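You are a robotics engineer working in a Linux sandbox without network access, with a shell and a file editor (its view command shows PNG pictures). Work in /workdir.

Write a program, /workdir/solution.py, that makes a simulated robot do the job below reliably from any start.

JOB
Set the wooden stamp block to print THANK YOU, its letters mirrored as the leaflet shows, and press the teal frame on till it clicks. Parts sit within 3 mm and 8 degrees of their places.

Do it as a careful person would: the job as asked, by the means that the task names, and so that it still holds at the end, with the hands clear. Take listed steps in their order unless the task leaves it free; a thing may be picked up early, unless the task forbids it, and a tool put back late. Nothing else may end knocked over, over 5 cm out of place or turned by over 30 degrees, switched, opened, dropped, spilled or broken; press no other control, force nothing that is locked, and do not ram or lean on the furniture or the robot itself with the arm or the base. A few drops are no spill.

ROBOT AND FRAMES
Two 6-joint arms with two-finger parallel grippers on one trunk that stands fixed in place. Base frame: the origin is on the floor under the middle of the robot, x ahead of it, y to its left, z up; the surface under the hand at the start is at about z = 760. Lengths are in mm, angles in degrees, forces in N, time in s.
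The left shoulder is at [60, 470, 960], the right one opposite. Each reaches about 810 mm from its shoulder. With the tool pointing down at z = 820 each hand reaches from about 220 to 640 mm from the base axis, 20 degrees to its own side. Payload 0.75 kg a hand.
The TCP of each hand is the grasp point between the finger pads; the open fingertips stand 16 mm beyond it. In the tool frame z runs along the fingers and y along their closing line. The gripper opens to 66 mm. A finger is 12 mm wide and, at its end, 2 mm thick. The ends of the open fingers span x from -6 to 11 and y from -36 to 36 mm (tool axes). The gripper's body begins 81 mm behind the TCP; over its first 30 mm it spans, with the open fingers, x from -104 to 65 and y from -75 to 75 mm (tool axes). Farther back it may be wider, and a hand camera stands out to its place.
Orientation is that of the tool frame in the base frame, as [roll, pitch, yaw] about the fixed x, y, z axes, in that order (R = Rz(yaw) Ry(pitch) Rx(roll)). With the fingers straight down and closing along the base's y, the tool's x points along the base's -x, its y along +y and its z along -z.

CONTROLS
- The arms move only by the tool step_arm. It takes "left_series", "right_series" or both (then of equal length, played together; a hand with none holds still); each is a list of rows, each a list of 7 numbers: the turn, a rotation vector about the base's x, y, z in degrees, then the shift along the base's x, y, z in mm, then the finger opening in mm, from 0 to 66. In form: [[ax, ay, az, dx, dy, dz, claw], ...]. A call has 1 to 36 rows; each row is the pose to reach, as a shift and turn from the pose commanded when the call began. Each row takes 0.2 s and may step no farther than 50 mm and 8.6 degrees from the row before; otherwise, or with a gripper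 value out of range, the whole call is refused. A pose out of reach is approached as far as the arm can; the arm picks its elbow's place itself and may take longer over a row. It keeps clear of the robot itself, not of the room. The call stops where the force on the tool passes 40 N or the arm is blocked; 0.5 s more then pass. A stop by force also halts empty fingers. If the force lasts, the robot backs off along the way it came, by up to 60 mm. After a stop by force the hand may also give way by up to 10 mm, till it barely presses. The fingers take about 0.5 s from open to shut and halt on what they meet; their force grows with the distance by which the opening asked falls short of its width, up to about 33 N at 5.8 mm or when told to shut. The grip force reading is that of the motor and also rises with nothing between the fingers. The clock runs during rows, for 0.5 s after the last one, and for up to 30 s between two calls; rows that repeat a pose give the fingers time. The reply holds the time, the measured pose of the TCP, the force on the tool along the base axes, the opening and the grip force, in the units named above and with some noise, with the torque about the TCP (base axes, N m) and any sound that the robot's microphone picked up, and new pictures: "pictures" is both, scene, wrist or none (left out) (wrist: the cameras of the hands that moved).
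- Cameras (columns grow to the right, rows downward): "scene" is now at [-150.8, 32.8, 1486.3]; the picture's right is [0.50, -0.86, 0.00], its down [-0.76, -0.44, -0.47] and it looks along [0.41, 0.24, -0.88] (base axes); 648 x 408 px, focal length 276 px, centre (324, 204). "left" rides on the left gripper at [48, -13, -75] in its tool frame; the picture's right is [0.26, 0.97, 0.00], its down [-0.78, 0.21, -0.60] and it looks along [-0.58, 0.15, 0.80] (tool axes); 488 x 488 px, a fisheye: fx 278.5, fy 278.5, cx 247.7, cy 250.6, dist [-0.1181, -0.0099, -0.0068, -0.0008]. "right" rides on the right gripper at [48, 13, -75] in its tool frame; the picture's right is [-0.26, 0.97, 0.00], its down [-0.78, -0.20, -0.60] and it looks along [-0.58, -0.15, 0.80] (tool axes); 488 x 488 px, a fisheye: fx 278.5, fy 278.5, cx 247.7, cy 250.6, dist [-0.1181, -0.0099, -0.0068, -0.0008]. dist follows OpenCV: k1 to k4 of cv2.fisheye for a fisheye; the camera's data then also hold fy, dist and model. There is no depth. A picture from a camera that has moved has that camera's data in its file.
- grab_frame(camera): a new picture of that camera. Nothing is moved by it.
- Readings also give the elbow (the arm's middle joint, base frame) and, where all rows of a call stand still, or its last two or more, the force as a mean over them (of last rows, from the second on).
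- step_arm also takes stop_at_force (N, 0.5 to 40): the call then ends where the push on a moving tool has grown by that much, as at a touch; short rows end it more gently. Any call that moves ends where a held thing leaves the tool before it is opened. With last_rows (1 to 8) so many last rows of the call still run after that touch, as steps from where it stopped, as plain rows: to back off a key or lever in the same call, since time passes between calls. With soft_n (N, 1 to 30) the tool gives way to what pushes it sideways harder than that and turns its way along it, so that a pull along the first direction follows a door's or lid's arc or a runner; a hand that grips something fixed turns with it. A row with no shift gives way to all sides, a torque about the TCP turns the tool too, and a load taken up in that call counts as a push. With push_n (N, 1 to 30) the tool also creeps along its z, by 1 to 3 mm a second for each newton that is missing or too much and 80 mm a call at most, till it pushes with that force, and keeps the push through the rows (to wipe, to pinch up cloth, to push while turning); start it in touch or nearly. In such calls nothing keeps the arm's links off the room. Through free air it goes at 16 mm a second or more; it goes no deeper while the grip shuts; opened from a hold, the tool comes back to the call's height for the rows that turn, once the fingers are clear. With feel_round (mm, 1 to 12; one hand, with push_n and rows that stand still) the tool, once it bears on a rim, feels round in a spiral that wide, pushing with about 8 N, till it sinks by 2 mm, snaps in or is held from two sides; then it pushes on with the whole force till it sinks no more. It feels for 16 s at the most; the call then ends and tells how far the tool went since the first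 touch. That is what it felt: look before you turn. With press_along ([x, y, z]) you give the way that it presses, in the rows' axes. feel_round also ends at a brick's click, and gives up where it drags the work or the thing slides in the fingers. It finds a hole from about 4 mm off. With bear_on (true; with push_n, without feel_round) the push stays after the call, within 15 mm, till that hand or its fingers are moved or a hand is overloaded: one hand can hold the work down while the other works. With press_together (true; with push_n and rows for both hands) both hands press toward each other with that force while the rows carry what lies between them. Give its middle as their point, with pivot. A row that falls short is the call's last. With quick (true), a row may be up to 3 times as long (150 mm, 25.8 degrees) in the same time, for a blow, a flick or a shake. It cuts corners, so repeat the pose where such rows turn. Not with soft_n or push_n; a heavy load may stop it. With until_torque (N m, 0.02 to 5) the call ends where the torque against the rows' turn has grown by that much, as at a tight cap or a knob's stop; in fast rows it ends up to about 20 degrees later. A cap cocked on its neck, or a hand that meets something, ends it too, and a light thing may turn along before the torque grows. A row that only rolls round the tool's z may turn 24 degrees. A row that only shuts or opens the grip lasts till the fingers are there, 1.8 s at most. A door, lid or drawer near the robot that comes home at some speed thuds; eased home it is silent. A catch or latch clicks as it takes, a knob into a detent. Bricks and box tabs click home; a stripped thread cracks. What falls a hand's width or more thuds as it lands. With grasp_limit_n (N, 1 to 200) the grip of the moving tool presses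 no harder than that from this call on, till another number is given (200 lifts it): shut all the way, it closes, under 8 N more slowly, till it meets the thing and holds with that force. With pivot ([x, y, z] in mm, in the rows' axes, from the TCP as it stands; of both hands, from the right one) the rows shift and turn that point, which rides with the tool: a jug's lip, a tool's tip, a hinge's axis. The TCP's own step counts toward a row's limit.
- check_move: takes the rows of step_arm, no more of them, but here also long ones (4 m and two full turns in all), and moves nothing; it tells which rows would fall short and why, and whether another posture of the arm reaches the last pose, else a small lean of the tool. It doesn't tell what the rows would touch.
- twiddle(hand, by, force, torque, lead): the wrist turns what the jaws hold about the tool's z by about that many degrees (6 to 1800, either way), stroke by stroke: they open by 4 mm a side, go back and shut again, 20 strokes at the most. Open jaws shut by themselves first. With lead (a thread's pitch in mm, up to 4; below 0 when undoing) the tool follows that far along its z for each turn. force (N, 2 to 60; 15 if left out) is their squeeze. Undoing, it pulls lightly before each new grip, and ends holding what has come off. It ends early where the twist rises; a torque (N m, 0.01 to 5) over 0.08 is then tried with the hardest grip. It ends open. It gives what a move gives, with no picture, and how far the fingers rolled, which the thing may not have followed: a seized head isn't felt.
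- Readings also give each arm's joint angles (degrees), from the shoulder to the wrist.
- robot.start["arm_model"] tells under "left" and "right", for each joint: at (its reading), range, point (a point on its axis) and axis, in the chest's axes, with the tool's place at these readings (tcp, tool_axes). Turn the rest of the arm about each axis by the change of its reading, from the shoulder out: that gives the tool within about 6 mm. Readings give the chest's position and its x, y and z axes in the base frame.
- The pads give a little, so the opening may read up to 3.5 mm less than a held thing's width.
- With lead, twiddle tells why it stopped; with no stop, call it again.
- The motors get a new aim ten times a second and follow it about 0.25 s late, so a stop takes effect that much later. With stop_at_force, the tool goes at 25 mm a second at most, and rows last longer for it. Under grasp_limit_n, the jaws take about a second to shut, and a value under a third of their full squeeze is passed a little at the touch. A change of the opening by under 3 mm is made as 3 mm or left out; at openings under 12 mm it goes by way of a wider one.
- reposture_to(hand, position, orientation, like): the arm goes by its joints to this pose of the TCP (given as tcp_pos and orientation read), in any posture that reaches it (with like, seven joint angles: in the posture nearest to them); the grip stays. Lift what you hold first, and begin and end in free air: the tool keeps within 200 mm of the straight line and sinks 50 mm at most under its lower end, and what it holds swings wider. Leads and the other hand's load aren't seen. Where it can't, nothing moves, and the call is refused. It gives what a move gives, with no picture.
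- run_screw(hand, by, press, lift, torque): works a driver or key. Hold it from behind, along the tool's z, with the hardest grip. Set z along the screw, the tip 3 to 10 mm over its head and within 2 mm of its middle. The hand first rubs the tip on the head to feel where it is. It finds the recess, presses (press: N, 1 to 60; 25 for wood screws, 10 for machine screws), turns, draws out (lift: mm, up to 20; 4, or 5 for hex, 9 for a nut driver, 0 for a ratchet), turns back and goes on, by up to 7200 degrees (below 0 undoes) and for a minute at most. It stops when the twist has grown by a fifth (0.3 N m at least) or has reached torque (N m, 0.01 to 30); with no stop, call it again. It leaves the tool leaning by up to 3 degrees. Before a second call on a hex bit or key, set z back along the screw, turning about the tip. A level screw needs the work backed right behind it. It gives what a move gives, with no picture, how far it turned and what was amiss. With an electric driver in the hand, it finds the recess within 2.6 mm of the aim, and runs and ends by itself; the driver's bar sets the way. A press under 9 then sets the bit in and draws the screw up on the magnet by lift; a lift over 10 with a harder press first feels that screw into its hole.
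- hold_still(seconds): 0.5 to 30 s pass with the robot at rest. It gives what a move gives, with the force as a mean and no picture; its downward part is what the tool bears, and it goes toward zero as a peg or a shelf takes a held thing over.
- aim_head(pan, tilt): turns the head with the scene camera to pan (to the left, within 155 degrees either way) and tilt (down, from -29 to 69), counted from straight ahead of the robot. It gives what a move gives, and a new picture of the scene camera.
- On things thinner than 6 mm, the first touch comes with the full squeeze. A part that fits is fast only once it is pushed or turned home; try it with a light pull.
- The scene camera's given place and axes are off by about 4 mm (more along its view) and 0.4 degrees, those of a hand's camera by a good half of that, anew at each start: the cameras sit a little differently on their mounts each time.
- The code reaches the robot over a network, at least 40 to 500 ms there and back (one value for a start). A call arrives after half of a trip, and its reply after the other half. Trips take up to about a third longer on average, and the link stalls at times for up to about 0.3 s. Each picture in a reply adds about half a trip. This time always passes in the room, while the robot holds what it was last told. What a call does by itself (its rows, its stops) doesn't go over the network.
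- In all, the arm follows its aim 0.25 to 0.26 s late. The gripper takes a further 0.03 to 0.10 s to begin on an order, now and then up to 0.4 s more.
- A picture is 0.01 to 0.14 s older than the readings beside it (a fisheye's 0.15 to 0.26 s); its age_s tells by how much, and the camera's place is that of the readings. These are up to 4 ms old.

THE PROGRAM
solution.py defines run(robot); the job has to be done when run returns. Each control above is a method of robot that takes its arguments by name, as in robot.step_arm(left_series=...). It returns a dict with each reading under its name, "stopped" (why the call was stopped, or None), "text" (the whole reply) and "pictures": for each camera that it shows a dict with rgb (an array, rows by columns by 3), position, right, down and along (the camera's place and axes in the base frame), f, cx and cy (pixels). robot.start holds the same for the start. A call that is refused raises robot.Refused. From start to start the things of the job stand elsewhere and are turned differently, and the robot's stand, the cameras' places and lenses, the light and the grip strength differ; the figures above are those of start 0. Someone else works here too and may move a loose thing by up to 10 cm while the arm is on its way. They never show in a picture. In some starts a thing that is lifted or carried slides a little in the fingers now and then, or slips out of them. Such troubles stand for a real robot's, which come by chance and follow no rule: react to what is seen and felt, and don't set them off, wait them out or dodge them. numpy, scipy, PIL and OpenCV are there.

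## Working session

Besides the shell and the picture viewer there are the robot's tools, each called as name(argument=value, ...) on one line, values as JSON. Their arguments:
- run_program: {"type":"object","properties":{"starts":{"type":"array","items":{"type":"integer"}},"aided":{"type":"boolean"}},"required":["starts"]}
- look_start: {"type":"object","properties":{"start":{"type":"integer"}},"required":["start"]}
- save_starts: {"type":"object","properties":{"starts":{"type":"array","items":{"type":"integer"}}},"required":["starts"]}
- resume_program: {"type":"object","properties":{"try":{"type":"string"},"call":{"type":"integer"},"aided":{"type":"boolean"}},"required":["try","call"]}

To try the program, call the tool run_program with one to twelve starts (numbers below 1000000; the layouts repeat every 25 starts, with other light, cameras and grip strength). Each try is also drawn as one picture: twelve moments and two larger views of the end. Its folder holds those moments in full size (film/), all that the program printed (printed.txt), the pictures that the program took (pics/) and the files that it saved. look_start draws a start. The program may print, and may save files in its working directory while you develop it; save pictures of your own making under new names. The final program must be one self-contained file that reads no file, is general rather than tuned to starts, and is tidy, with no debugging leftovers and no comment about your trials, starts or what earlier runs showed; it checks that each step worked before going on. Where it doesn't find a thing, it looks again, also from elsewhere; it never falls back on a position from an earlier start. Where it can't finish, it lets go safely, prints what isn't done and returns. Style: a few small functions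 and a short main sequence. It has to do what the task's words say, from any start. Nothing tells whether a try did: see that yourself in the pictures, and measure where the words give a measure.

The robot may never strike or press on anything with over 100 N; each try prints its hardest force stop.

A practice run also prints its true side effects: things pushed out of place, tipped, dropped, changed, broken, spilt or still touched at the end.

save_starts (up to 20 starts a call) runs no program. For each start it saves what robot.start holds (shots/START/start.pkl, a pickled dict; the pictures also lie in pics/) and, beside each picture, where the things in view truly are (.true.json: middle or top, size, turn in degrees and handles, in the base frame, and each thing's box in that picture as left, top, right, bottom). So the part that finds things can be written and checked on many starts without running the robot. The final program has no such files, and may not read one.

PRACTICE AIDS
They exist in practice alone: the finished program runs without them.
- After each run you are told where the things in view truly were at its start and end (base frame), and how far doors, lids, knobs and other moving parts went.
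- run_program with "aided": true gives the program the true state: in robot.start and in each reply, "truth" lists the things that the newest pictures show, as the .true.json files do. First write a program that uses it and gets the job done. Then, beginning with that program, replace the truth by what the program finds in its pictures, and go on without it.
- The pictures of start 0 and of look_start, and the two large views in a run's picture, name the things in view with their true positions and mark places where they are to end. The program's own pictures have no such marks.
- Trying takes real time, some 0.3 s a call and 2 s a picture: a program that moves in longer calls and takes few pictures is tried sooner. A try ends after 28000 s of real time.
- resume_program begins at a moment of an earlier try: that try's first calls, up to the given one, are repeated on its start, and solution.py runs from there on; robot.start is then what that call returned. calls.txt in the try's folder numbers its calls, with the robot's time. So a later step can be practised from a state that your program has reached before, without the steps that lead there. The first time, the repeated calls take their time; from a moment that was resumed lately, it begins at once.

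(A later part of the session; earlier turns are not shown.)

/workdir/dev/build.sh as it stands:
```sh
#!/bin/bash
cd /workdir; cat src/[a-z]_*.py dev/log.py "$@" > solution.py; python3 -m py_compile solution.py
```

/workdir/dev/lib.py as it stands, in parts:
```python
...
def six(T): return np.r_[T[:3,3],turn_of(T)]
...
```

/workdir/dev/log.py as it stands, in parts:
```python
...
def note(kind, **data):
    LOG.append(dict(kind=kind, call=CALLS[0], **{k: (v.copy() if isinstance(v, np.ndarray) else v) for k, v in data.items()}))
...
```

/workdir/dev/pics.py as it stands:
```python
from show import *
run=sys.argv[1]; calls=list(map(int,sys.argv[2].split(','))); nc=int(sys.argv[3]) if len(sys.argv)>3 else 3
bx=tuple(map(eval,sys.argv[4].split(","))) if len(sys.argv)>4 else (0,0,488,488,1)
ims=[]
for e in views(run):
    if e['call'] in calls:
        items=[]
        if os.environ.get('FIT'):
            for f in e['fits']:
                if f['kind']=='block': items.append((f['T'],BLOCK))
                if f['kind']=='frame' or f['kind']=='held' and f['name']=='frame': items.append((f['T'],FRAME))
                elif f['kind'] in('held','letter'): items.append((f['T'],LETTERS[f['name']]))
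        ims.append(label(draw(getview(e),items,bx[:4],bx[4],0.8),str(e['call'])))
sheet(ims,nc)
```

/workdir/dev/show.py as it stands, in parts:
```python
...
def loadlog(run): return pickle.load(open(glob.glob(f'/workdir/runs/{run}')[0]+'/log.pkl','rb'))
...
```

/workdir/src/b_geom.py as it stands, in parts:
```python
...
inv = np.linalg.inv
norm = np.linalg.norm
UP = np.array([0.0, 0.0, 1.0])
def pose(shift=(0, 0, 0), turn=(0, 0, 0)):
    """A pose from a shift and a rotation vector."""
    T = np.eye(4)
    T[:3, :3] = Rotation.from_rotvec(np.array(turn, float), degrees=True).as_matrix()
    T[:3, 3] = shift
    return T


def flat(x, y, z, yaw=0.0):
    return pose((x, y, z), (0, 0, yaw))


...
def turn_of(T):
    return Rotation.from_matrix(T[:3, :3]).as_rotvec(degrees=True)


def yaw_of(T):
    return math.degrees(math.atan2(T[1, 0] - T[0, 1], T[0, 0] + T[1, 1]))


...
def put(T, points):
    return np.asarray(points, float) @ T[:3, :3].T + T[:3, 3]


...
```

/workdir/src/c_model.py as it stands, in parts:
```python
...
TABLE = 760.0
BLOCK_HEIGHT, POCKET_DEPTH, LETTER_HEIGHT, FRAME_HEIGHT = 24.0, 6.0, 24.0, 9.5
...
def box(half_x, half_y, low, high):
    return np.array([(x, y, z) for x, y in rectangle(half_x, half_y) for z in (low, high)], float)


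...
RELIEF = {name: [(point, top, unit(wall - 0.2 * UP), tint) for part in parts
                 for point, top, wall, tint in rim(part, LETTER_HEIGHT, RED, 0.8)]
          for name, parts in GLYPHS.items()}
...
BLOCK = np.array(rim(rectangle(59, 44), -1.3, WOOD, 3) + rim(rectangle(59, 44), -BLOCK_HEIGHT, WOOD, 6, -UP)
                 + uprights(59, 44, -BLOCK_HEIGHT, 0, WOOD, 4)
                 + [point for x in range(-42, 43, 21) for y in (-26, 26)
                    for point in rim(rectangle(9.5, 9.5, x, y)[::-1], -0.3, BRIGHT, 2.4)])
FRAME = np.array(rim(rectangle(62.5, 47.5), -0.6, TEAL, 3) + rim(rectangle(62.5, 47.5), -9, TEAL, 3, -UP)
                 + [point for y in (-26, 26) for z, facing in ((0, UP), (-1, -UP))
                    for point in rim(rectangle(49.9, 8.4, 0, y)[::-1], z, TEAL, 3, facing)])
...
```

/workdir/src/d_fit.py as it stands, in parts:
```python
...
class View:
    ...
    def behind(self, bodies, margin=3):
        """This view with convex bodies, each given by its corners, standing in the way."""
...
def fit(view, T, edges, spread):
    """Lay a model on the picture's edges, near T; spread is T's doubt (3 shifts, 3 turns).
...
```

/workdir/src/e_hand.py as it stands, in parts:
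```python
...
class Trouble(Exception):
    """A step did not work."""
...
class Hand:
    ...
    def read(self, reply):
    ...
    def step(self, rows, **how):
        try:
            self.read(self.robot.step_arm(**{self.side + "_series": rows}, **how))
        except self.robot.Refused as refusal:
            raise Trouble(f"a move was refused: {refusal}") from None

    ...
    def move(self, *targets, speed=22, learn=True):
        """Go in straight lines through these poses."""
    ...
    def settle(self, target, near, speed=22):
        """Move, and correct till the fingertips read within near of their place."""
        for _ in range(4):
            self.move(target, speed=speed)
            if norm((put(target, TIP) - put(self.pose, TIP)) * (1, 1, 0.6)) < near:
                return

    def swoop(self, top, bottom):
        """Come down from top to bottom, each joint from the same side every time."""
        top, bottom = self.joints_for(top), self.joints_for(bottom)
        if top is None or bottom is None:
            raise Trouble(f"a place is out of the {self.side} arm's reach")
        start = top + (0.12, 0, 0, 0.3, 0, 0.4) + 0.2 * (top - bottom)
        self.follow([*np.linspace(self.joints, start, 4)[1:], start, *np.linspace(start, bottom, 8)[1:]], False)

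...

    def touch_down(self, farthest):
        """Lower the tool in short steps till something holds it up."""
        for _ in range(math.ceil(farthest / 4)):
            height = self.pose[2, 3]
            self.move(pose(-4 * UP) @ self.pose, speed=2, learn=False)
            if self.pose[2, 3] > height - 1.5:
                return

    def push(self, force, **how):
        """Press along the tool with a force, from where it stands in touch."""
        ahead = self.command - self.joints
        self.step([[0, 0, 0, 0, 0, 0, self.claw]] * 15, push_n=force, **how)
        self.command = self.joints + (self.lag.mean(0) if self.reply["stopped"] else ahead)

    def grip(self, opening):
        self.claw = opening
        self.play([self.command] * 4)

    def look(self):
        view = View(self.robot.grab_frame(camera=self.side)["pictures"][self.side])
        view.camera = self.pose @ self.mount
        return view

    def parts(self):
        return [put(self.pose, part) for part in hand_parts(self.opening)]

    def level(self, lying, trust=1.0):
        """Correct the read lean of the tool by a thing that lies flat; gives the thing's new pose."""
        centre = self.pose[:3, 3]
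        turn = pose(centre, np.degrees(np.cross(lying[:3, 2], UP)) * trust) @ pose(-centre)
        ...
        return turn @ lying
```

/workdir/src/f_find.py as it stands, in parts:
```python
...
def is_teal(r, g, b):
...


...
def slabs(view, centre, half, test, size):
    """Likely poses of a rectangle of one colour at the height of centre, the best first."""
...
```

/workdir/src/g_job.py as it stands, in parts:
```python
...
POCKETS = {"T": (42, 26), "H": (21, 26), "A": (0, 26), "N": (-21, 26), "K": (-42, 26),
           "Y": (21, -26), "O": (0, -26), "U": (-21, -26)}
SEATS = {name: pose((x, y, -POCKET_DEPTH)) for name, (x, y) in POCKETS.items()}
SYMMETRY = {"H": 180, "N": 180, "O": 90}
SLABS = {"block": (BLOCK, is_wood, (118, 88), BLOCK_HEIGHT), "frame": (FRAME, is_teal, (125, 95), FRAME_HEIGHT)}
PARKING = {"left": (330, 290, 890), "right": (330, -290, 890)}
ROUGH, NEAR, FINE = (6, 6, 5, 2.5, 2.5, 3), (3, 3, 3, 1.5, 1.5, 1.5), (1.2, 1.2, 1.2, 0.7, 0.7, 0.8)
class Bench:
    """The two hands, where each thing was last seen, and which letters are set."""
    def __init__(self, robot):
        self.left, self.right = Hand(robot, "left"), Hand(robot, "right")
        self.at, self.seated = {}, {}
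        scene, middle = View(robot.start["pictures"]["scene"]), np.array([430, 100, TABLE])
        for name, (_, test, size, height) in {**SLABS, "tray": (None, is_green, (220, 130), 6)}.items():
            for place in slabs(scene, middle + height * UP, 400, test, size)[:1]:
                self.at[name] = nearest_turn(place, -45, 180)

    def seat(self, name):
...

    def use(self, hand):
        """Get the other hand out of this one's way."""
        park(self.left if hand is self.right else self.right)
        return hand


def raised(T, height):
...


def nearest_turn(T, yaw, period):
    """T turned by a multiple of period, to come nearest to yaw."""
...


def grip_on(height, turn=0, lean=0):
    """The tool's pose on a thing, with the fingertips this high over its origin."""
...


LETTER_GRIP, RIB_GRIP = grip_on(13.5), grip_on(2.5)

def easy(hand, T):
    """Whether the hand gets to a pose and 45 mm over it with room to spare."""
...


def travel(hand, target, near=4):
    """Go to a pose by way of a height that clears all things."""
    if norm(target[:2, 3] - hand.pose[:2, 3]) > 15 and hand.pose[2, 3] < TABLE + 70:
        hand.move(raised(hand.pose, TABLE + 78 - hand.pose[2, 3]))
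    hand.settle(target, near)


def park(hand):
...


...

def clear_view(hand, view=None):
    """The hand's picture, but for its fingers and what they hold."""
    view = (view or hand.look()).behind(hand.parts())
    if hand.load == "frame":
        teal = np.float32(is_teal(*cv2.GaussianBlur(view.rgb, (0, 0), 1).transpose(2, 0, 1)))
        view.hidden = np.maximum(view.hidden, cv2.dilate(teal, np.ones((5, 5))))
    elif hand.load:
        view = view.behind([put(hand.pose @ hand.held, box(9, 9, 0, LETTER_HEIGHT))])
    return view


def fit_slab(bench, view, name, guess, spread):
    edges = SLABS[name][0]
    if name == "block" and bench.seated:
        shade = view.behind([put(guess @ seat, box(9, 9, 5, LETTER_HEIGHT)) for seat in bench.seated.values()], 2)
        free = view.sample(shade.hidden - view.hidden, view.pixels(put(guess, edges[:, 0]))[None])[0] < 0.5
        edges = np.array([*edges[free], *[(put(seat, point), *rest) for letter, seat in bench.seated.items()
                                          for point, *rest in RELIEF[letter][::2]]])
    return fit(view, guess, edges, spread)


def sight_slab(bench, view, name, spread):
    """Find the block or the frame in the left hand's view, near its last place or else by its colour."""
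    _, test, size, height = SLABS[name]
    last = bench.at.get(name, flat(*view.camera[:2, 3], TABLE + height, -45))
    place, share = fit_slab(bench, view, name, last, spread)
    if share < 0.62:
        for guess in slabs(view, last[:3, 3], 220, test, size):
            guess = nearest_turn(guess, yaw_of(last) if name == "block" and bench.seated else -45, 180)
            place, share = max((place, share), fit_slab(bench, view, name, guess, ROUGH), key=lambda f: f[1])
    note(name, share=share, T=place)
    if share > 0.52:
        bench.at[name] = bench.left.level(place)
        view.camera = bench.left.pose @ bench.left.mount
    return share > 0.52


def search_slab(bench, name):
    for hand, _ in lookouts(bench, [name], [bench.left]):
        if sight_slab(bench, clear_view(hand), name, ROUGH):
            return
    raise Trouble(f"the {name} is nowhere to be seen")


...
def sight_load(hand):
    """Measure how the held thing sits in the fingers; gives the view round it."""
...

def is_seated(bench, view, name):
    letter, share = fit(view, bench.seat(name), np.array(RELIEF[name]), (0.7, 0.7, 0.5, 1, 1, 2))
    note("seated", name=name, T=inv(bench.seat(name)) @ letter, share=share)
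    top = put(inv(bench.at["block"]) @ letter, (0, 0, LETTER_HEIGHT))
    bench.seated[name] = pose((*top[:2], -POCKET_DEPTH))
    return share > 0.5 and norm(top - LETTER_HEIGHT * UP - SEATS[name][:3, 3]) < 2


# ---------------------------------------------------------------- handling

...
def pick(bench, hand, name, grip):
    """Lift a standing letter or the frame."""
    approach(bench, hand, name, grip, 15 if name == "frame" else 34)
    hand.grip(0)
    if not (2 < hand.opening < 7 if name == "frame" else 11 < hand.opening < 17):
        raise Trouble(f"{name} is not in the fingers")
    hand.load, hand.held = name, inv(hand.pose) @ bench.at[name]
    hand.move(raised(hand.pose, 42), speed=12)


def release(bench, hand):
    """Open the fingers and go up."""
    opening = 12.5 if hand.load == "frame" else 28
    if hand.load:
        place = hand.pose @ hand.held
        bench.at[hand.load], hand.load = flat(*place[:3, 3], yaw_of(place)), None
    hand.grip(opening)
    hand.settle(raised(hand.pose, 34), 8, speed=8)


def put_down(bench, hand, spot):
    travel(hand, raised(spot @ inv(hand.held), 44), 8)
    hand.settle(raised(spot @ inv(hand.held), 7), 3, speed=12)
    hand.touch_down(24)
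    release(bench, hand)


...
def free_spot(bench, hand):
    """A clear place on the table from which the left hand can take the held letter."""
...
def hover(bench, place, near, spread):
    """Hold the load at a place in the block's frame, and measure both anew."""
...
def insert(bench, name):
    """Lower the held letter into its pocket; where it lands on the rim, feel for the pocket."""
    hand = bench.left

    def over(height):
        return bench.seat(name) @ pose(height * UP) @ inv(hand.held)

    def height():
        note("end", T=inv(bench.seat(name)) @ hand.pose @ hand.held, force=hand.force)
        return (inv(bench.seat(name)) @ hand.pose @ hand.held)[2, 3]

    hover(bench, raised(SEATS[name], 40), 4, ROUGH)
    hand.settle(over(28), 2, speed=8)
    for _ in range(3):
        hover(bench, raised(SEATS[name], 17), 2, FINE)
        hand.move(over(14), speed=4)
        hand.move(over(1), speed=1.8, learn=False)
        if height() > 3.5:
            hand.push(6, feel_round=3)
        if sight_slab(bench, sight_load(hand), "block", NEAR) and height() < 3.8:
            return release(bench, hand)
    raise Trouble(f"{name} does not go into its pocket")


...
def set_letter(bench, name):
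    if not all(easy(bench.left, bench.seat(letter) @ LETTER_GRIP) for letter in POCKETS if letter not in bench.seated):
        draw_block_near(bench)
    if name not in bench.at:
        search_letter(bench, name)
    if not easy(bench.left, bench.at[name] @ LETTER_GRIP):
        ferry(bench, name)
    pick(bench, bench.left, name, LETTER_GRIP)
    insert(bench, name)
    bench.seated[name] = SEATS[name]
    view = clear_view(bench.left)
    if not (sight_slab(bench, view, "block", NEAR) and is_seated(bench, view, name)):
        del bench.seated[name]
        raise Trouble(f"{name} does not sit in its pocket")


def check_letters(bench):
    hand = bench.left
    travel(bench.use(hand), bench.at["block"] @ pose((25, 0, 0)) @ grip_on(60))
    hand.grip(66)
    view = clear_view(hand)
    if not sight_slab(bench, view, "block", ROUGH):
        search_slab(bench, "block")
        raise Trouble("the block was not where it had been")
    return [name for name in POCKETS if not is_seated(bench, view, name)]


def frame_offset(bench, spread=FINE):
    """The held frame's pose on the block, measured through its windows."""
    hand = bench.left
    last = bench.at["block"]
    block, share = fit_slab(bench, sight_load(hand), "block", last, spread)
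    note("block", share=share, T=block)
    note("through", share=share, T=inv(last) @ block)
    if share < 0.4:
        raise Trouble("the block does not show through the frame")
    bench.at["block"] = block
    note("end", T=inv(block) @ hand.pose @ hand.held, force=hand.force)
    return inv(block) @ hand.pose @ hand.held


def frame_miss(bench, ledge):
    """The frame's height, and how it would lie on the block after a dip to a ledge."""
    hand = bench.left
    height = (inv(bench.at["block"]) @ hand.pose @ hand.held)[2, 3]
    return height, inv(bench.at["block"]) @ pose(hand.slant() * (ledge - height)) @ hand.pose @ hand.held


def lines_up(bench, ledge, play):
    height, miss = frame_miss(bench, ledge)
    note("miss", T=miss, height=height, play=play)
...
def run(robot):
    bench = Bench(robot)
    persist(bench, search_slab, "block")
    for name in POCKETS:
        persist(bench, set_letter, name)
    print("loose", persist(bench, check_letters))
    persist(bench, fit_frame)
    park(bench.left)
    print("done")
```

View /tmp/a.png

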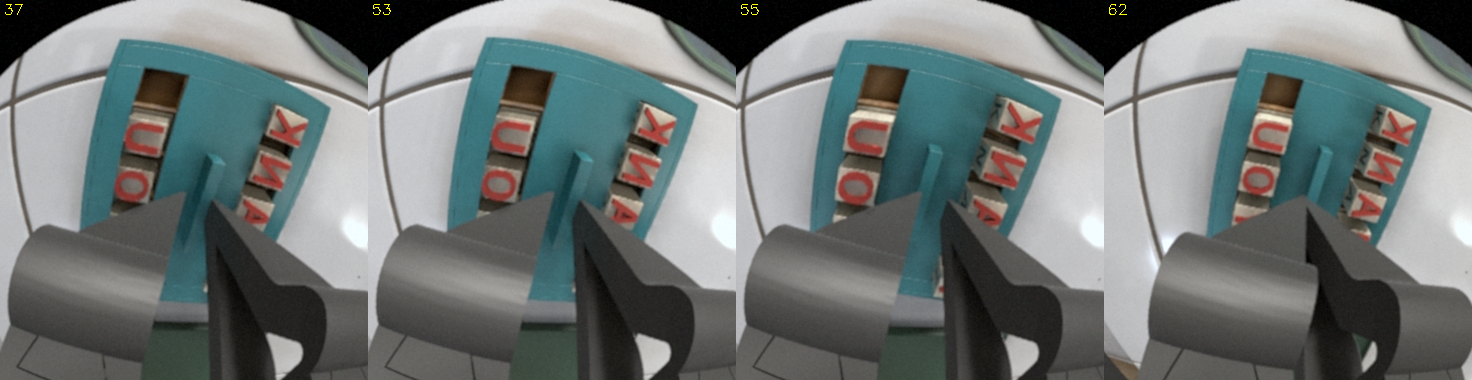

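```bash
cd /workdir && cp -r src /tmp/src_023 && python3 - <<'E'
p='src/e_hand.py'; s=open(p).read()
a=s.index('    def swoop('); b=s.index('    def touch_down(')
s=s[:a]+s[b:]
open(p,'w').write(s)

p='src/g_job.py'; s=open(p).read()

s=s.replace('''        self.at, self.seated = {}, {}
''','''        self.at, self.seated, self.frame_rest = {}, {}, None
''')
s=s.replace('''    def use(self, hand):''','''    def frame_on_block(self):
        return "frame" in self.at and norm((self.at["frame"] - self.at["block"])[:2, 3]) < 85

    def latched(self):
        sounds = self.left.sounds
        return max(sounds.rfind("snap"), sounds.rfind("click")) > sounds.rfind("pop")

    def use(self, hand):''')

a=s.index('def clear_view('); b=s.index('def fit_slab(')
s=s[:a]+'''def without_frame(view):
    teal = np.float32(is_teal(*cv2.GaussianBlur(view.rgb, (0, 0), 1).transpose(2, 0, 1)))
    view.hidden = np.maximum(view.hidden, cv2.dilate(teal, np.ones((5, 5))))
    return view


def clear_view(hand, view=None):
    """The hand's picture, but for its fingers and what they hold."""
    view = (view or hand.look()).behind(hand.parts())
    if hand.load == "frame":
        return without_frame(view)
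    return view.behind([put(hand.pose @ hand.held, box(9, 9, 0, LETTER_HEIGHT))]) if hand.load else view


'''+s[b:]

a=s.index('def sight_slab('); b=s.index('def search_slab(')
s=s[:a]+'''def sight_slab(bench, view, name, spread):
    """Find the block or the frame in the left hand's view, near its last place or else by its colour."""
    _, test, size, heights = SLABS[name]
    last = bench.at.get(name, flat(*view.camera[:2, 3], TABLE + heights[0], -45))
    place, share = fit_slab(bench, view, name, last, spread)
    for height in heights:
        for guess in slabs(view, np.r_[last[:2, 3], TABLE + height], 220, test, size) if share < 0.62 else []:
            guess = nearest_turn(guess, yaw_of(last) if name == "block" and bench.seated else -45, 180)
            place, share = max((place, share), fit_slab(bench, view, name, guess, ROUGH), key=lambda f: f[1])
    note(name, share=share, T=place)
    if share > 0.52:
        bench.at[name] = place
        if name == "block" or not bench.frame_on_block():
            bench.at[name] = bench.left.level(place)
            view.camera = bench.left.pose @ bench.left.mount
    return share > 0.52


'''+s[b:]
s=s.replace('''SLABS = {"block": (BLOCK, is_wood, (118, 88), BLOCK_HEIGHT), "frame": (FRAME, is_teal, (125, 95), FRAME_HEIGHT)}
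''','''# Outline, colour, size, and the heights at which the top may lie.
SLABS = {"block": (BLOCK, is_wood, (118, 88), [BLOCK_HEIGHT]), "frame": (FRAME, is_teal, (125, 95), [FRAME_HEIGHT, 28, 45])}
''')
s=s.replace('''        for name, (_, test, size, height) in {**SLABS, "tray": (None, is_green, (220, 130), 6)}.items():
            for place in slabs(scene, middle + height * UP, 400, test, size)[:1]:''','''        for name, (_, test, size, heights) in {**SLABS, "tray": (None, is_green, (220, 130), [6])}.items():
            for place in slabs(scene, middle + heights[0] * UP, 400, test, size)[:1]:''')

a=s.index('def is_seated('); b=s.index('# ---------------------------------------------------------------- handling')
s=s[:a]+'''def sight_under(bench, view, frame, spread):
    """Find the block through the frame's windows; gives the frame's pose on the block."""
    last = bench.at["block"]
    block, share = fit_slab(bench, view, "block", last, spread)
    note("block", share=share, T=block)
    note("through", share=share, T=inv(last) @ block)
    if share < 0.4:
        raise Trouble("the block does not show through the frame")
    bench.at["block"] = block
    note("end", T=inv(block) @ frame, force=bench.left.force)
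    return inv(block) @ frame


def sight_laid_frame(bench):
    """The pose on the block of the frame that lies loose on it."""
    hand, last = bench.left, bench.at["frame"]
    view = hand.look()
    between = view.behind(hand.parts()[::2], 0)
    guesses = [flat(*last[:2, 3], bench.at["block"][2, 3] + height, yaw_of(last)) for height in (19, 12, 5)]
    rough, _ = max((fit(between, guess, FRAME, (2, 2, 3, 4, 3.5, 1.5)) for guess in guesses), key=lambda f: f[1])
    frame, share = fit(between, rough, FRAME, (1, 1, 1, 1.5, 1.5, 1))
    note("frame", share=share, T=frame)
    if share < 0.4:
        raise Trouble("the frame does not lie on the block")
    bench.at["frame"] = frame
    return sight_under(bench, without_frame(clear_view(hand, view)), frame, NEAR)


def confirm_seated(bench, view, name):
    """Check that a letter stands in its pocket; one that does not counts as loose again."""
    letter, share = fit(view, bench.seat(name), np.array(RELIEF[name]), (0.7, 0.7, 0.5, 1, 1, 2))
    note("seated", name=name, T=inv(bench.seat(name)) @ letter, share=share)
    foot = put(inv(bench.at["block"]) @ letter, LETTER_HEIGHT * UP) - LETTER_HEIGHT * UP
    if share < 0.5 or norm(foot - SEATS[name][:3, 3]) > 2:
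        del bench.seated[name]
        bench.at[name] = bench.seat(name)
        raise Trouble(f"{name} does not sit in its pocket")
    bench.seated[name] = pose((*foot[:2], -POCKET_DEPTH))


'''+s[b:]

a=s.index('''    view = clear_view(bench.left)
    if not (sight_slab(bench, view, "block", NEAR) and is_seated''')
s=s[:a]+'''    view = clear_view(bench.left)
    if sight_slab(bench, view, "block", NEAR):
        confirm_seated(bench, view, name)


def check_letters(bench):
    hand = bench.left
    travel(bench.use(hand), bench.at["block"] @ pose((25, 0, 0)) @ grip_on(60))
    hand.grip(66)
    last, view = bench.at["block"], clear_view(hand)
    if not sight_slab(bench, view, "block", ROUGH):
        search_slab(bench, "block")
    if norm((bench.at["block"] - last)[:3, 3]) > 20:
        raise Trouble("the block was not where it had been")
    for name in POCKETS:
        confirm_seated(bench, view, name)


def lay_frame(bench):
    """Fetch the frame and let go of it just over the letters."""
    hand = bench.left
    travel(hand, bench.at["block"] @ grip_on(38), 3)
    sight_slab(bench, clear_view(hand), "block", NEAR)
    if "frame" not in bench.at:
        search_slab(bench, "frame")
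    pick(bench, hand, "frame", RIB_GRIP)
    bench.frame_rest = bench.at["frame"]
    hand.move(raised(hand.pose, 25))
    travel(hand, raised(bench.at["block"], 48) @ inv(hand.held))
    for height in (36, 28):
        hand.settle(raised(bench.at["block"], height) @ inv(hand.held), 1.5, speed=4)
        sight_under(bench, sight_load(hand), hand.pose @ hand.held, NEAR)
    hand.move(raised(bench.at["block"], 23) @ inv(hand.held), speed=2)
    bench.at["frame"], hand.load = hand.pose @ hand.held, None
    hand.grip(RIB_OPENING)


def round_rib(bench, shift=0):
    """The pose with the fingers round the rib of the laid frame, shifted across the block."""
    return flat(*put(bench.at["frame"], 5 * UP), yaw_of(bench.at["block"])) @ pose((0, shift, 0)) @ grip_on(0)


def take_rib(bench):
    hand = bench.left
    hand.settle(round_rib(bench), 1.5, speed=3)
    hand.grip(0)
    if not 2 < hand.opening < 7:
        raise Trouble("the frame's rib is not in the fingers")


def jog_frame(bench):
    """Nudge the loose frame to and fro till it has sunk over the letters by its own weight."""
    hand = bench.left
    for attempt in range(14):
        offset = sight_laid_frame(bench)
        if put(offset, box(50, 34, 0, 0))[:, 2].max() < 6.5:
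            return
        excess = offset[0, 3] + 0.4 * turn_of(offset)[1]
        if attempt % 2 and abs(excess) > 1:
            take_rib(bench)
            hand.move(pose(-2 * np.sign(excess) * bench.at["block"][:3, 0]) @ hand.pose, speed=1, learn=False)
            hand.grip(RIB_OPENING)
        else:
            reach = math.copysign(hand.opening / 2, offset[1, 3])
            shifts = 0, -offset[1, 3] - reach, -offset[1, 3] + reach, 0
            hand.move(*[round_rib(bench, shift) for shift in shifts], speed=2.5, learn=False)
    raise Trouble("the frame does not go over the letters")


def press_frame(bench):
    hand = bench.left
    take_rib(bench)
    hand.sounds = ""
    for force in (10, 17, 24, 30):
        if not bench.latched():
            hand.push(force)
    hand.push(3)
    release(bench, hand, RIB_OPENING)
    if not bench.latched():
        raise Trouble("the frame has not clicked home")


def let_go(bench):
    """Leave both hands empty and up."""
    for hand in (bench.left, bench.right):
        if hand.load and hand.opening > (2 if hand.load == "frame" else 9):
            put_down(bench, hand, bench.frame_rest if hand.load == "frame" else free_spot(bench, hand))
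        elif hand.claw == 0:
            release(bench, hand, hand.opening + 10)


def next_step(bench):
    loose = [name for name in POCKETS if name not in bench.seated]
    if bench.frame_rest is not None and bench.frame_on_block():
        pick(bench, bench.left, "frame", RIB_GRIP)
    elif loose:
        if not bench.seated:
            search_slab(bench, "block")
        set_letter(bench, loose[0])
    else:
        check_letters(bench)
        lay_frame(bench)
        jog_frame(bench)
        press_frame(bench)


def run(robot):
    bench, mishaps = Bench(robot), 0
    while mishaps < 20:
        try:
            let_go(bench)
            if bench.done():
                return park(bench.left)
            next_step(bench)
        except Trouble as trouble:
            note("trouble", text=str(trouble))
            print(trouble)
            mishaps += 1
'''
s=s.replace('''def release(bench, hand):
    """Open the fingers and go up."""
    opening = 12.5 if hand.load == "frame" else 28
''','''def release(bench, hand, opening=28):
    """Open the fingers and go up."""
''')
s=s.replace('''LETTER_GRIP, RIB_GRIP = grip_on(13.5), grip_on(2.5)''','''LETTER_GRIP, RIB_GRIP, RIB_OPENING = grip_on(13.5), grip_on(2.5), 14''')
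s=s.replace('''15 if name == "frame" else 34''','''RIB_OPENING if name == "frame" else 34''')
s=s.replace('''            if bench.done():''','''            if bench.frame_rest is not None and bench.latched():''')
s=s.replace('''    bench.frame_rest = bench.at["frame"]
''','''    bench.frame_rest, hand.sounds = bench.at["frame"], ""
''')
s=s.replace('''    take_rib(bench)
    hand.sounds = ""
''','''    take_rib(bench)
''')
open(p,'w').write(s)
E
sed -i 's/    print("loose", persist(bench, check_letters))/    check_letters(bench)/' dev/resume.py
cat > dev/x4.py <<'E'
f = lambda v: ' '.join(f'{x:.1f}' for x in v)
_s = sight_laid_frame
def sight_laid_frame(bench):
    o = _s(bench); print('  [', f(np.r_[o[:3, 3], turn_of(o)]), end=']'); return o
_t = take_rib
def take_rib(bench):
    print(' T', end=''); _t(bench)
def fit_frame(bench):
    hand = bench.left
    lay_frame(bench); jog_frame(bench)
    for x, y, a in ((2, 0, 0), (-2, 0, 0), (2, 2, 0), (-2.5, -2, 0.7), (0, 2.5, -1), (3, -1, 1), (-1.2, 1, -1.2), (0, 0, 1.5)):
        take_rib(bench); hand.load, hand.held = "frame", inv(hand.pose) @ bench.at["frame"]
        hand.move(raised(hand.pose, 30), speed=4)
        for height in (36, 28):
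            hand.settle(raised(bench.at["block"], height) @ inv(hand.held), 1.5, speed=4)
            sight_under(bench, sight_load(hand), hand.pose @ hand.held, NEAR)
        hand.move(bench.at["block"] @ flat(x, y, 23, a) @ inv(hand.held), speed=2)
        bench.at["frame"], hand.load = hand.pose @ hand.held, None
        print('\n', CALLS[0], x, y, a, end=''); hand.grip(RIB_OPENING)
        jog_frame(bench)
    press_frame(bench); print(hand.sounds)
E
dev/build.sh dev/resume.py dev/x4.py
```

```text
(no output)
```

resume_program(try="019_start23", call=357)

```text
start 23: the program ran to its end; ended at 811 s after 90 calls; force stops 0; side effects: none; picture: runs/024_start23/film.png
truly, at the start (base frame, mm): wooden stamp block middle [445.0, 86.0, 772.0], turned -106.0 degrees; letter a block middle [474.0, -73.0, 776.0], turned -94.0 degrees; letter h block middle [471.0, -121.0, 776.0], turned -94.0 degrees; letter k block middle [468.0, -169.0, 776.0], turned -94.0 degrees; letter n block middle [465.0, -217.0, 776.0], turned -94.0 degrees; letter o block middle [425.0, -70.0, 776.0], turned -94.0 degrees; letter t block middle [421.0, -118.0, 776.0], turned -94.0 degrees; letter u block middle [418.0, -166.0, 776.0], turned -94.0 degrees; letter y block middle [415.0, -214.0, 776.0], turned -94.0 degrees; teal keeper frame middle [457.0, 252.0, 772.0], turned 111.0 degrees; green type tray middle [445.0, -144.0, 765.0], turned -94.0 degrees; scalloped lunch box front wall middle [363.0, -552.0, 913.0], turned to 71.9 degrees (shut 0.0, open 90.0); scalloped lunch box right front flap middle [272.0, -587.0, 899.0], turned to 82.6 degrees (shut 0.0, open 90.0)
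truly, at the end (base frame, mm): wooden stamp block middle [463.0, 84.0, 772.0], turned -102.0 degrees; letter a block middle [489.0, 78.0, 790.0], turned -102.0 degrees; letter k block middle [498.0, 120.0, 790.0], turned -102.0 degrees; letter n block middle [493.0, 99.0, 790.0], turned -102.0 degrees; letter o block middle [438.0, 89.0, 790.0], turned -102.0 degrees; letter t block middle [480.0, 38.0, 790.0], turned -102.0 degrees; letter u block middle [442.0, 110.0, 790.0], turned -102.0 degrees; letter y block middle [433.0, 69.0, 790.0], turned -103.0 degrees; teal keeper frame middle [461.0, 76.0, 796.0], turned 78.0 degrees; green type tray middle [445.0, -143.0, 765.0], turned -94.0 degrees; scalloped lunch box front wall middle [363.0, -552.0, 913.0], turned to 71.9 degrees (shut 0.0, open 90.0); scalloped lunch box right front flap middle [272.0, -587.0, 899.0], turned to 82.6 degrees (shut 0.0, open 90.0); scalloped lunch box left front flap middle [457.0, -579.0, 900.0], turned to 82.5 degrees (shut 0.0, open 90.0); scalloped lunch box middle [365.0, -603.0, 820.0], turned -178.0 degrees; lid stamp leaflet middle [800.0, 167.0, 895.0], turned -91.0 degrees; scalloped lunch box right wall middle [265.0, -629.0, 845.0], turned to 69.4 degrees (shut 0.0, open 90.0)
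truly, parts that move: scalloped lunch box front wall turns from 0 (shut) to 90 (open) degrees: 71.9 at the start, 71.9 to 71.9 on the way, 71.9 at the end; scalloped lunch box right front flap turns from 0 (shut) to 90 (open) degrees: 82.6 at the start, 82.6 to 82.6 on the way, 82.6 at the end; scalloped lunch box left front flap turns from 0 (shut) to 90 (open) degrees: 82.5 at the start, 82.5 to 82.5 on the way, 82.5 at the end; scalloped lunch box right wall turns from 0 (shut) to 90 (open) degrees: 69.4 at the start, 69.4 to 69.4 on the way, 69.4 at the end; scalloped lunch box left wall turns from 0 (shut) to 90 (open) degrees: 69 at the start, 69 to 69 on the way, 69 at the end
  [ 0.3 -1.5 18.6 0.4 0.3 0.2]  [ 0.6 -0.2 3.7 0.6 -0.9 0.1] T
 38 2 0 0  [ 2.7 -0.0 11.8 0.5 9.5 0.1]  [ 4.1 -0.5 12.1 0.8 8.9 0.5] T  [ 3.6 0.4 12.1 0.8 8.6 -0.0]  [ 4.4 0.2 11.8 0.9 9.8 -1.1] T  [ 3.9 0.3 12.2 1.0 8.6 0.0]  [ 4.3 0.2 11.9 0.6 9.7 -0.9] T  [ 3.9 0.1 12.0 0.4 9.1 -0.1]  [ 4.8 0.2 11.9 0.2 9.5 -1.1] T  [ 5.0 0.4 12.2 0.6 9.0 -0.5]  [ 5.6 0.3 11.9 0.5 9.5 -0.8] T  [ 5.2 0.3 12.0 0.3 9.2 -0.1]  [ 5.9 0.2 11.9 0.2 9.8 -0.9] T  [ 6.3 0.0 11.6 -0.4 10.4 -0.5]  [ 7.7 -0.0 11.7 0.3 9.0 -1.4] TTraceback (most recent call last):
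  File "solution.py", line 1052, in run
    try: _run(Spy(robot))
         ~~~~^^^^^^^^^^^^
  File "solution.py", line 1073, in _run
    fit_frame(bench)
    ~~~~~~~~~^^^^^^^
  File "solution.py", line 1093, in fit_frame
    jog_frame(bench)
    ~~~~~~~~~^^^^^^^
  File "solution.py", line 975, in jog_frame
    raise Trouble("the frame does not go over the letters")
<run_path>.Trouble: the frame does not go over the letters

cpu 4
```

```bash
cd /workdir && python3 - <<'E'
p='src/g_job.py'; s=open(p).read()
a=s.index('def lay_frame('); b=s.index('def let_go(')
s=s[:a]+'''def fetch_frame(bench):
    hand = bench.left
    travel(hand, bench.at["block"] @ grip_on(38), 3)
    sight_slab(bench, clear_view(hand), "block", NEAR)
    if "frame" not in bench.at:
        search_slab(bench, "frame")
    pick(bench, hand, "frame", RIB_GRIP)
    bench.frame_rest, hand.sounds = bench.at["frame"], ""
    hand.move(raised(hand.pose, 25))
    travel(hand, raised(bench.at["block"], 48) @ inv(hand.held))


def lay_frame(bench):
    """Line the held frame up lengthwise, just over the letters, and let go of it."""
    hand, middle = bench.left, (bench.seated["T"] + bench.seated["K"])[0, 3] / 2

    def over(height):
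        return bench.at["block"] @ pose((middle, 0, height)) @ inv(hand.held)

    hand.settle(over(36), 1.5, speed=4)
    sight_under(bench, sight_load(hand), hand.pose @ hand.held, NEAR)
    for play in np.arange(0.35, 1, 0.05):
        hand.move(over(30), speed=3)
        hand.move(over(24), speed=1.5)
        offset = sight_under(bench, sight_load(hand), hand.pose @ hand.held, NEAR)
        if abs(offset[0, 3] - middle) < play and abs(offset[1, 3]) < 1 + play and abs(yaw_of(offset)) < play:
            break
    bench.at["frame"], hand.load = hand.pose @ hand.held, None
    hand.grip(RIB_OPENING)


def round_rib(bench, shift=0):
    """The pose with the fingers round the rib of the laid frame, shifted across the block."""
    return flat(*put(bench.at["frame"], 5 * UP), yaw_of(bench.at["block"])) @ pose((0, shift, 0)) @ grip_on(0)


def jog_frame(bench):
    """Nudge the laid frame to and fro; tells whether it has sunk over the letters by its own weight."""
    hand = bench.left
    for _ in range(5):
        offset = sight_laid_frame(bench)
        if put(offset, box(50, 34, 0, 0))[:, 2].max() < 6.5:
            return True
        if abs(turn_of(offset)[1]) > 4:
            break
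        reach = math.copysign(hand.opening / 2, offset[1, 3])
        shifts = 0, -offset[1, 3] - reach, -offset[1, 3] + reach, 0
        hand.move(*[round_rib(bench, shift) for shift in shifts], speed=2.5, learn=False)
    return False


def press_frame(bench):
    hand = bench.left
    hand.settle(round_rib(bench), 1.5, speed=3)
    hand.grip(0)
    if not 2 < hand.opening < 7:
        raise Trouble("the frame's rib is not in the fingers")
    for force in (10, 17, 24, 30):
        if not bench.latched():
            hand.push(force)
    hand.push(3)
    release(bench, hand, RIB_OPENING)
    if not bench.latched():
        raise Trouble("the frame has not clicked home")


def fit_frame(bench):
    fetch_frame(bench)
    for _ in range(6):
        lay_frame(bench)
        if jog_frame(bench):
            return press_frame(bench)
        pick(bench, bench.left, "frame", RIB_GRIP)
    raise Trouble("the frame does not go over the letters")


'''+s[b:]
s=s.replace('''        lay_frame(bench)
        jog_frame(bench)
        press_frame(bench)


def run''','''        fit_frame(bench)


def run''')
s=s.replace('''    hand.touch_down(24)
    release(bench, hand)
''','''    hand.touch_down(24)
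    release(bench, hand, hand.opening + 12)
''')
open(p,'w').write(s)
E
cat > dev/x4.py <<'E'
f = lambda v: ' '.join(f'{x:.1f}' for x in v)
_s = sight_laid_frame
def sight_laid_frame(bench):
    o = _s(bench); print('  [', f(np.r_[o[:3, 3], turn_of(o)]), end=']'); return o
def fit_frame(bench):
    hand = bench.left
    fetch_frame(bench)
    for k in range(9):
        c = CALLS[0]
        if k in (2, 5):
            keep = bench.seated["T"]; bench.seated["T"] = pose((4 if k == 2 else -4, 0, 0)) @ keep
        lay_frame(bench); print('\n', k, c, CALLS[0] - c, end='')
        if k in (2, 5): bench.seated["T"] = keep
        ok = jog_frame(bench); print(ok, end='')
        if k >= 7 and ok: break
        pick(bench, hand, "frame", RIB_GRIP)
    press_frame(bench); print(hand.sounds)
E
dev/build.sh dev/resume.py dev/x4.py
```

```text
(no output)
```

resume_program(try="019_start23", call=357)

```text
start 23: the program ran to its end; ended at 994 s after 234 calls; force stops 0; side effects: none; picture: runs/025_start23/film.png
truly, at the start (base frame, mm): wooden stamp block middle [445.0, 86.0, 772.0], turned -106.0 degrees; letter a block middle [474.0, -73.0, 776.0], turned -94.0 degrees; letter h block middle [471.0, -121.0, 776.0], turned -94.0 degrees; letter k block middle [468.0, -169.0, 776.0], turned -94.0 degrees; letter n block middle [465.0, -217.0, 776.0], turned -94.0 degrees; letter o block middle [425.0, -70.0, 776.0], turned -94.0 degrees; letter t block middle [421.0, -118.0, 776.0], turned -94.0 degrees; letter u block middle [418.0, -166.0, 776.0], turned -94.0 degrees; letter y block middle [415.0, -214.0, 776.0], turned -94.0 degrees; teal keeper frame middle [457.0, 252.0, 772.0], turned 111.0 degrees; green type tray middle [445.0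, -144.0, 765.0], turned -94.0 degrees; scalloped lunch box front wall middle [363.0, -552.0, 913.0], turned to 71.9 degrees (shut 0.0, open 90.0); scalloped lunch box right front flap middle [272.0, -587.0, 899.0], turned to 82.6 degrees (shut 0.0, open 90.0)
truly, at the end (base frame, mm): wooden stamp block middle [440.0, 94.0, 772.0], turned -104.0 degrees; letter a block middle [465.0, 88.0, 790.0], turned -104.0 degrees; letter h block middle [460.0, 68.0, 790.0], turned -104.0 degrees; letter k block middle [475.0, 129.0, 790.0], turned -104.0 degrees; letter n block middle [470.0, 108.0, 790.0], turned -104.0 degrees; letter o block middle [414.0, 100.0, 790.0], turned -104.0 degrees; letter t block middle [455.0, 47.0, 790.0], turned -103.0 degrees; letter u block middle [419.0, 121.0, 790.0], turned -104.0 degrees; letter y block middle [410.0, 80.0, 790.0], turned -104.0 degrees; teal keeper frame middle [440.0, 94.0, 788.0], turned 76.0 degrees; green type tray middle [445.0, -143.0, 765.0], turned -94.0 degrees; scalloped lunch box front wall middle [363.0, -552.0, 913.0], turned to 71.9 degrees (shut 0.0, open 90.0); scalloped lunch box right front flap middle [272.0, -587.0, 899.0], turned to 82.6 degrees (shut 0.0, open 90.0); scalloped lunch box left front flap middle [457.0, -579.0, 900.0], turned to 82.5 degrees (shut 0.0, open 90.0); scalloped lunch box middle [365.0, -603.0, 820.0], turned -178.0 degrees; scalloped lunch box right wall middle [265.0, -629.0, 845.0], turned to 69.4 degrees (shut 0.0, open 90.0)
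truly, parts that move: scalloped lunch box front wall turns from 0 (shut) to 90 (open) degrees: 71.9 at the start, 71.9 to 71.9 on the way, 71.9 at the end; scalloped lunch box right front flap turns from 0 (shut) to 90 (open) degrees: 82.6 at the start, 82.6 to 82.6 on the way, 82.6 at the end; scalloped lunch box left front flap turns from 0 (shut) to 90 (open) degrees: 82.5 at the start, 82.5 to 82.5 on the way, 82.5 at the end; scalloped lunch box right wall turns from 0 (shut) to 90 (open) degrees: 69.4 at the start, 69.4 to 69.4 on the way, 69.4 at the end; scalloped lunch box left wall turns from 0 (shut) to 90 (open) degrees: 69 at the start, 69 to 69 on the way, 69 at the end

 0 15 15  [ 0.6 1.3 19.6 1.2 1.5 -0.3]  [ 0.0 -0.4 3.9 0.6 -0.2 -0.1]True
 1 43 6  [ -0.0 -1.2 18.8 0.3 -0.8 0.3]  [ -1.6 0.1 17.9 -4.5 -5.8 -0.2]False
 2 60 22  [ 3.1 1.1 19.0 0.8 1.4 0.1]  [ 2.2 -0.5 12.0 5.3 5.3 0.2]False
 3 96 9  [ 0.0 0.3 3.1 0.6 0.1 -0.1]True
 4 114 22  [ -0.1 -0.8 17.9 0.4 0.4 -0.0]  [ 0.0 -0.2 3.5 0.5 0.0 0.3]True
 5 148 12  [ -1.8 0.1 10.9 0.7 -8.6 0.4]False
 6 169 10  [ -0.8 -0.5 11.6 5.4 -4.5 0.3]False
 7 188 10  [ -2.7 -0.5 11.8 -0.3 -10.0 -0.2]False
 8 207 15  [ -0.1 1.0 18.0 -0.5 0.3 0.2]  [ 0.2 0.3 3.5 -0.5 -0.2 -0.1]Truesnap
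cpu 8
```

```bash
cd /workdir; python3 - <<'E'
import sys; sys.path.insert(0,'/workdir/dev')
from show import *
for run in ('025_start23',):
    L=loadlog(run); prev=None; f=lambda v:' '.join(f'{x:.1f}' for x in v); held=False
    for e in L:
        if e['kind']=='seated': print(e['name'],f(six(e['T'])[[0,1,5]]),end=' | ')
        if e['kind']=='held': held=True
        if e['kind']=='end':
            if held: prev=e
            elif prev is not None: print('\n',prev['call'],f(six(prev['T'])),'->',f(six(e['T'])),end=''); prev=None
            held=False
E
python3 dev/pics.py 025_start23 49,179,198,222 4 60,0,428,380,1
```

```text
T 0.5 -0.0 -0.1 | H -0.1 0.1 -0.6 | A -0.0 -0.1 -0.3 | N 0.1 -0.1 -0.4 | K 0.0 -0.2 0.5 | Y -0.0 0.1 -0.1 | O -0.1 0.1 0.2 | U -0.0 0.1 -0.1 | 
 29 0.6 1.4 27.6 0.5 -0.3 -0.3 -> 0.6 1.3 19.6 1.2 1.5 -0.3
 48 0.1 -1.1 24.3 1.5 0.3 0.1 -> -0.0 -1.2 18.8 0.3 -0.8 0.3
 81 2.9 1.1 25.5 0.4 0.4 0.0 -> 3.1 1.1 19.0 0.8 1.4 0.1
 104 0.6 -0.0 23.9 -0.2 0.1 0.3 -> 0.0 0.3 3.1 0.6 0.1 -0.1
 135 -0.0 -0.7 23.7 -0.0 0.1 -0.1 -> -0.1 -0.8 17.9 0.4 0.4 -0.0
 159 -1.4 0.5 24.8 0.3 -0.1 -0.2 -> -1.8 0.1 10.9 0.7 -8.6 0.4
 178 0.4 0.1 23.5 -0.3 0.5 -0.2 -> -0.8 -0.5 11.6 5.4 -4.5 0.3
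 197 0.5 0.8 24.5 0.0 0.3 0.1 -> -2.7 -0.5 11.8 -0.3 -10.0 -0.2
 221 0.0 1.2 24.9 0.1 -0.0 0.2 -> -0.1 1.0 18.0 -0.5 0.3 0.2Traceback (most recent call last):
  File "/workdir/dev/pics.py", line 14, in <module>
    sheet(ims,nc)
    ~~~~~^^^^^^^^
  File "/workdir/dev/lib.py", line 19, in sheet
    ims=list(ims); h=max(i.shape[0] for i in ims); w=max(i.shape[1] for i in ims)
                     ~~~^^^^^^^^^^^^^^^^^^^^^^^^^
ValueError: max() iterable argument is empty
```

View /tmp/a.png

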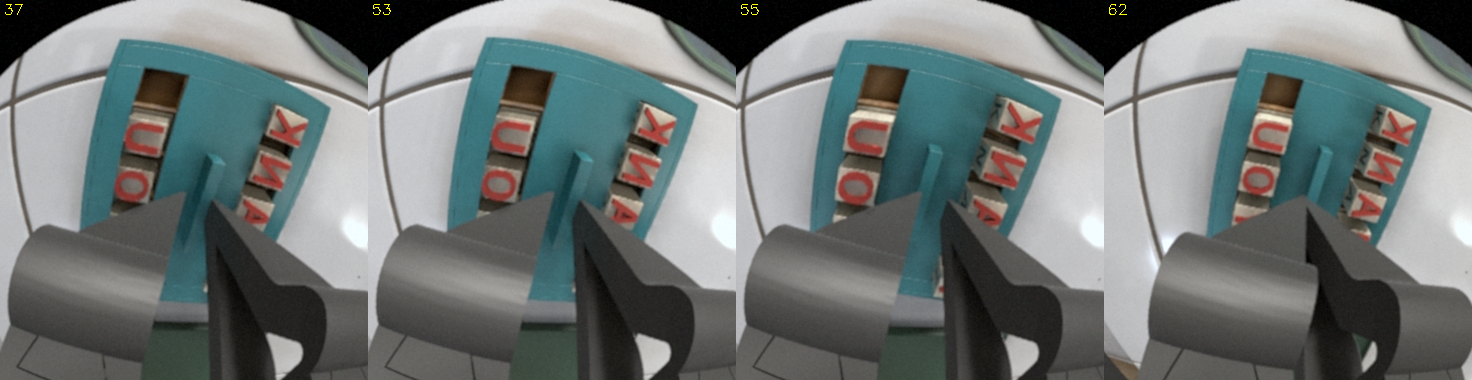

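```bash
cd /workdir && python3 - <<'E'
p='src/g_job.py'; s=open(p).read()
s=s.replace('''        sounds = self.left.sounds
        return max(''','''        sounds = self.left.sounds if self.frame_rest is not None else ""
        return max(''')
s=s.replace('''    if norm(target[:2, 3] - hand.pose[:2, 3]) > 15 and hand.pose[2, 3] < TABLE + 70:
        hand.move(raised(hand.pose, TABLE + 78 - hand.pose[2, 3]))
''','''    lacking = TABLE + {None: 70, "frame": 84}.get(hand.load, 76) - hand.pose[2, 3]
    if norm(target[:2, 3] - hand.pose[:2, 3]) > 15 and lacking > 0:
        hand.move(raised(hand.pose, lacking + 8))
''')
s=s.replace("hand.move(raised(hand.pose, 42), speed=12)","hand.move(raised(hand.pose, 50), speed=12)")
s=s.replace('''    hand.move(raised(hand.pose, 25))
''','')
s=s.replace("travel(hand, raised(spot @ inv(hand.held), 44), 8)","travel(hand, raised(spot @ inv(hand.held), 58), 8)")
s=s.replace("hover(bench, raised(SEATS[name], 40), 4, ROUGH)","hover(bench, raised(SEATS[name], 42), 4, ROUGH)")
s=s.replace("hand.move(over(24), speed=1.5)","hand.move(over(23), speed=1.5)")
s=s.replace("if abs(turn_of(offset)[1]) > 4:","if abs(turn_of(offset)[1]) > 7:")
a=s.index('def next_step(')
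s=s[:a]+'''def next_step(bench):
    """Do what the state of the work calls for; a frame left loose on the block comes off first."""
    let_go(bench)
    if bench.frame_rest is not None and bench.frame_on_block():
        pick(bench, bench.left, "frame", RIB_GRIP)
    elif bench.loose():
        if not bench.seated:
            search_slab(bench, "block")
        set_letter(bench, bench.loose()[0])
    else:
        check_letters(bench)
        fit_frame(bench)


def withdraw(bench):
    let_go(bench)
    park(bench.left)


def works(step, bench):
    try:
        step(bench)
    except Trouble as trouble:
        note("trouble", text=str(trouble))
        print(f"Mishap: {trouble}.")
        return False
    return True


def run(robot):
    bench, mishaps = Bench(robot), 0
    while not bench.latched() and mishaps < 20:
        mishaps += not works(next_step, bench)
    any(works(withdraw, bench) for _ in range(3))
    if bench.loose():
        print("Not done: these letters are not set:", *bench.loose())
    print("The frame has clicked home." if bench.latched() else "Not done: the frame is not pressed on.")
'''
s=s.replace('''    def frame_on_block(self):''','''    def loose(self):
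        return [name for name in POCKETS if name not in self.seated]

    def frame_on_block(self):''')
s=s.replace('''    if not all(easy(bench.left, bench.seat(letter) @ LETTER_GRIP) for letter in POCKETS if letter not in bench.seated):''','''    if not all(easy(bench.left, bench.seat(letter) @ LETTER_GRIP) for letter in bench.loose()):''')
open(p,'w').write(s)
E
dev/build.sh
```

```text
(no output)
```

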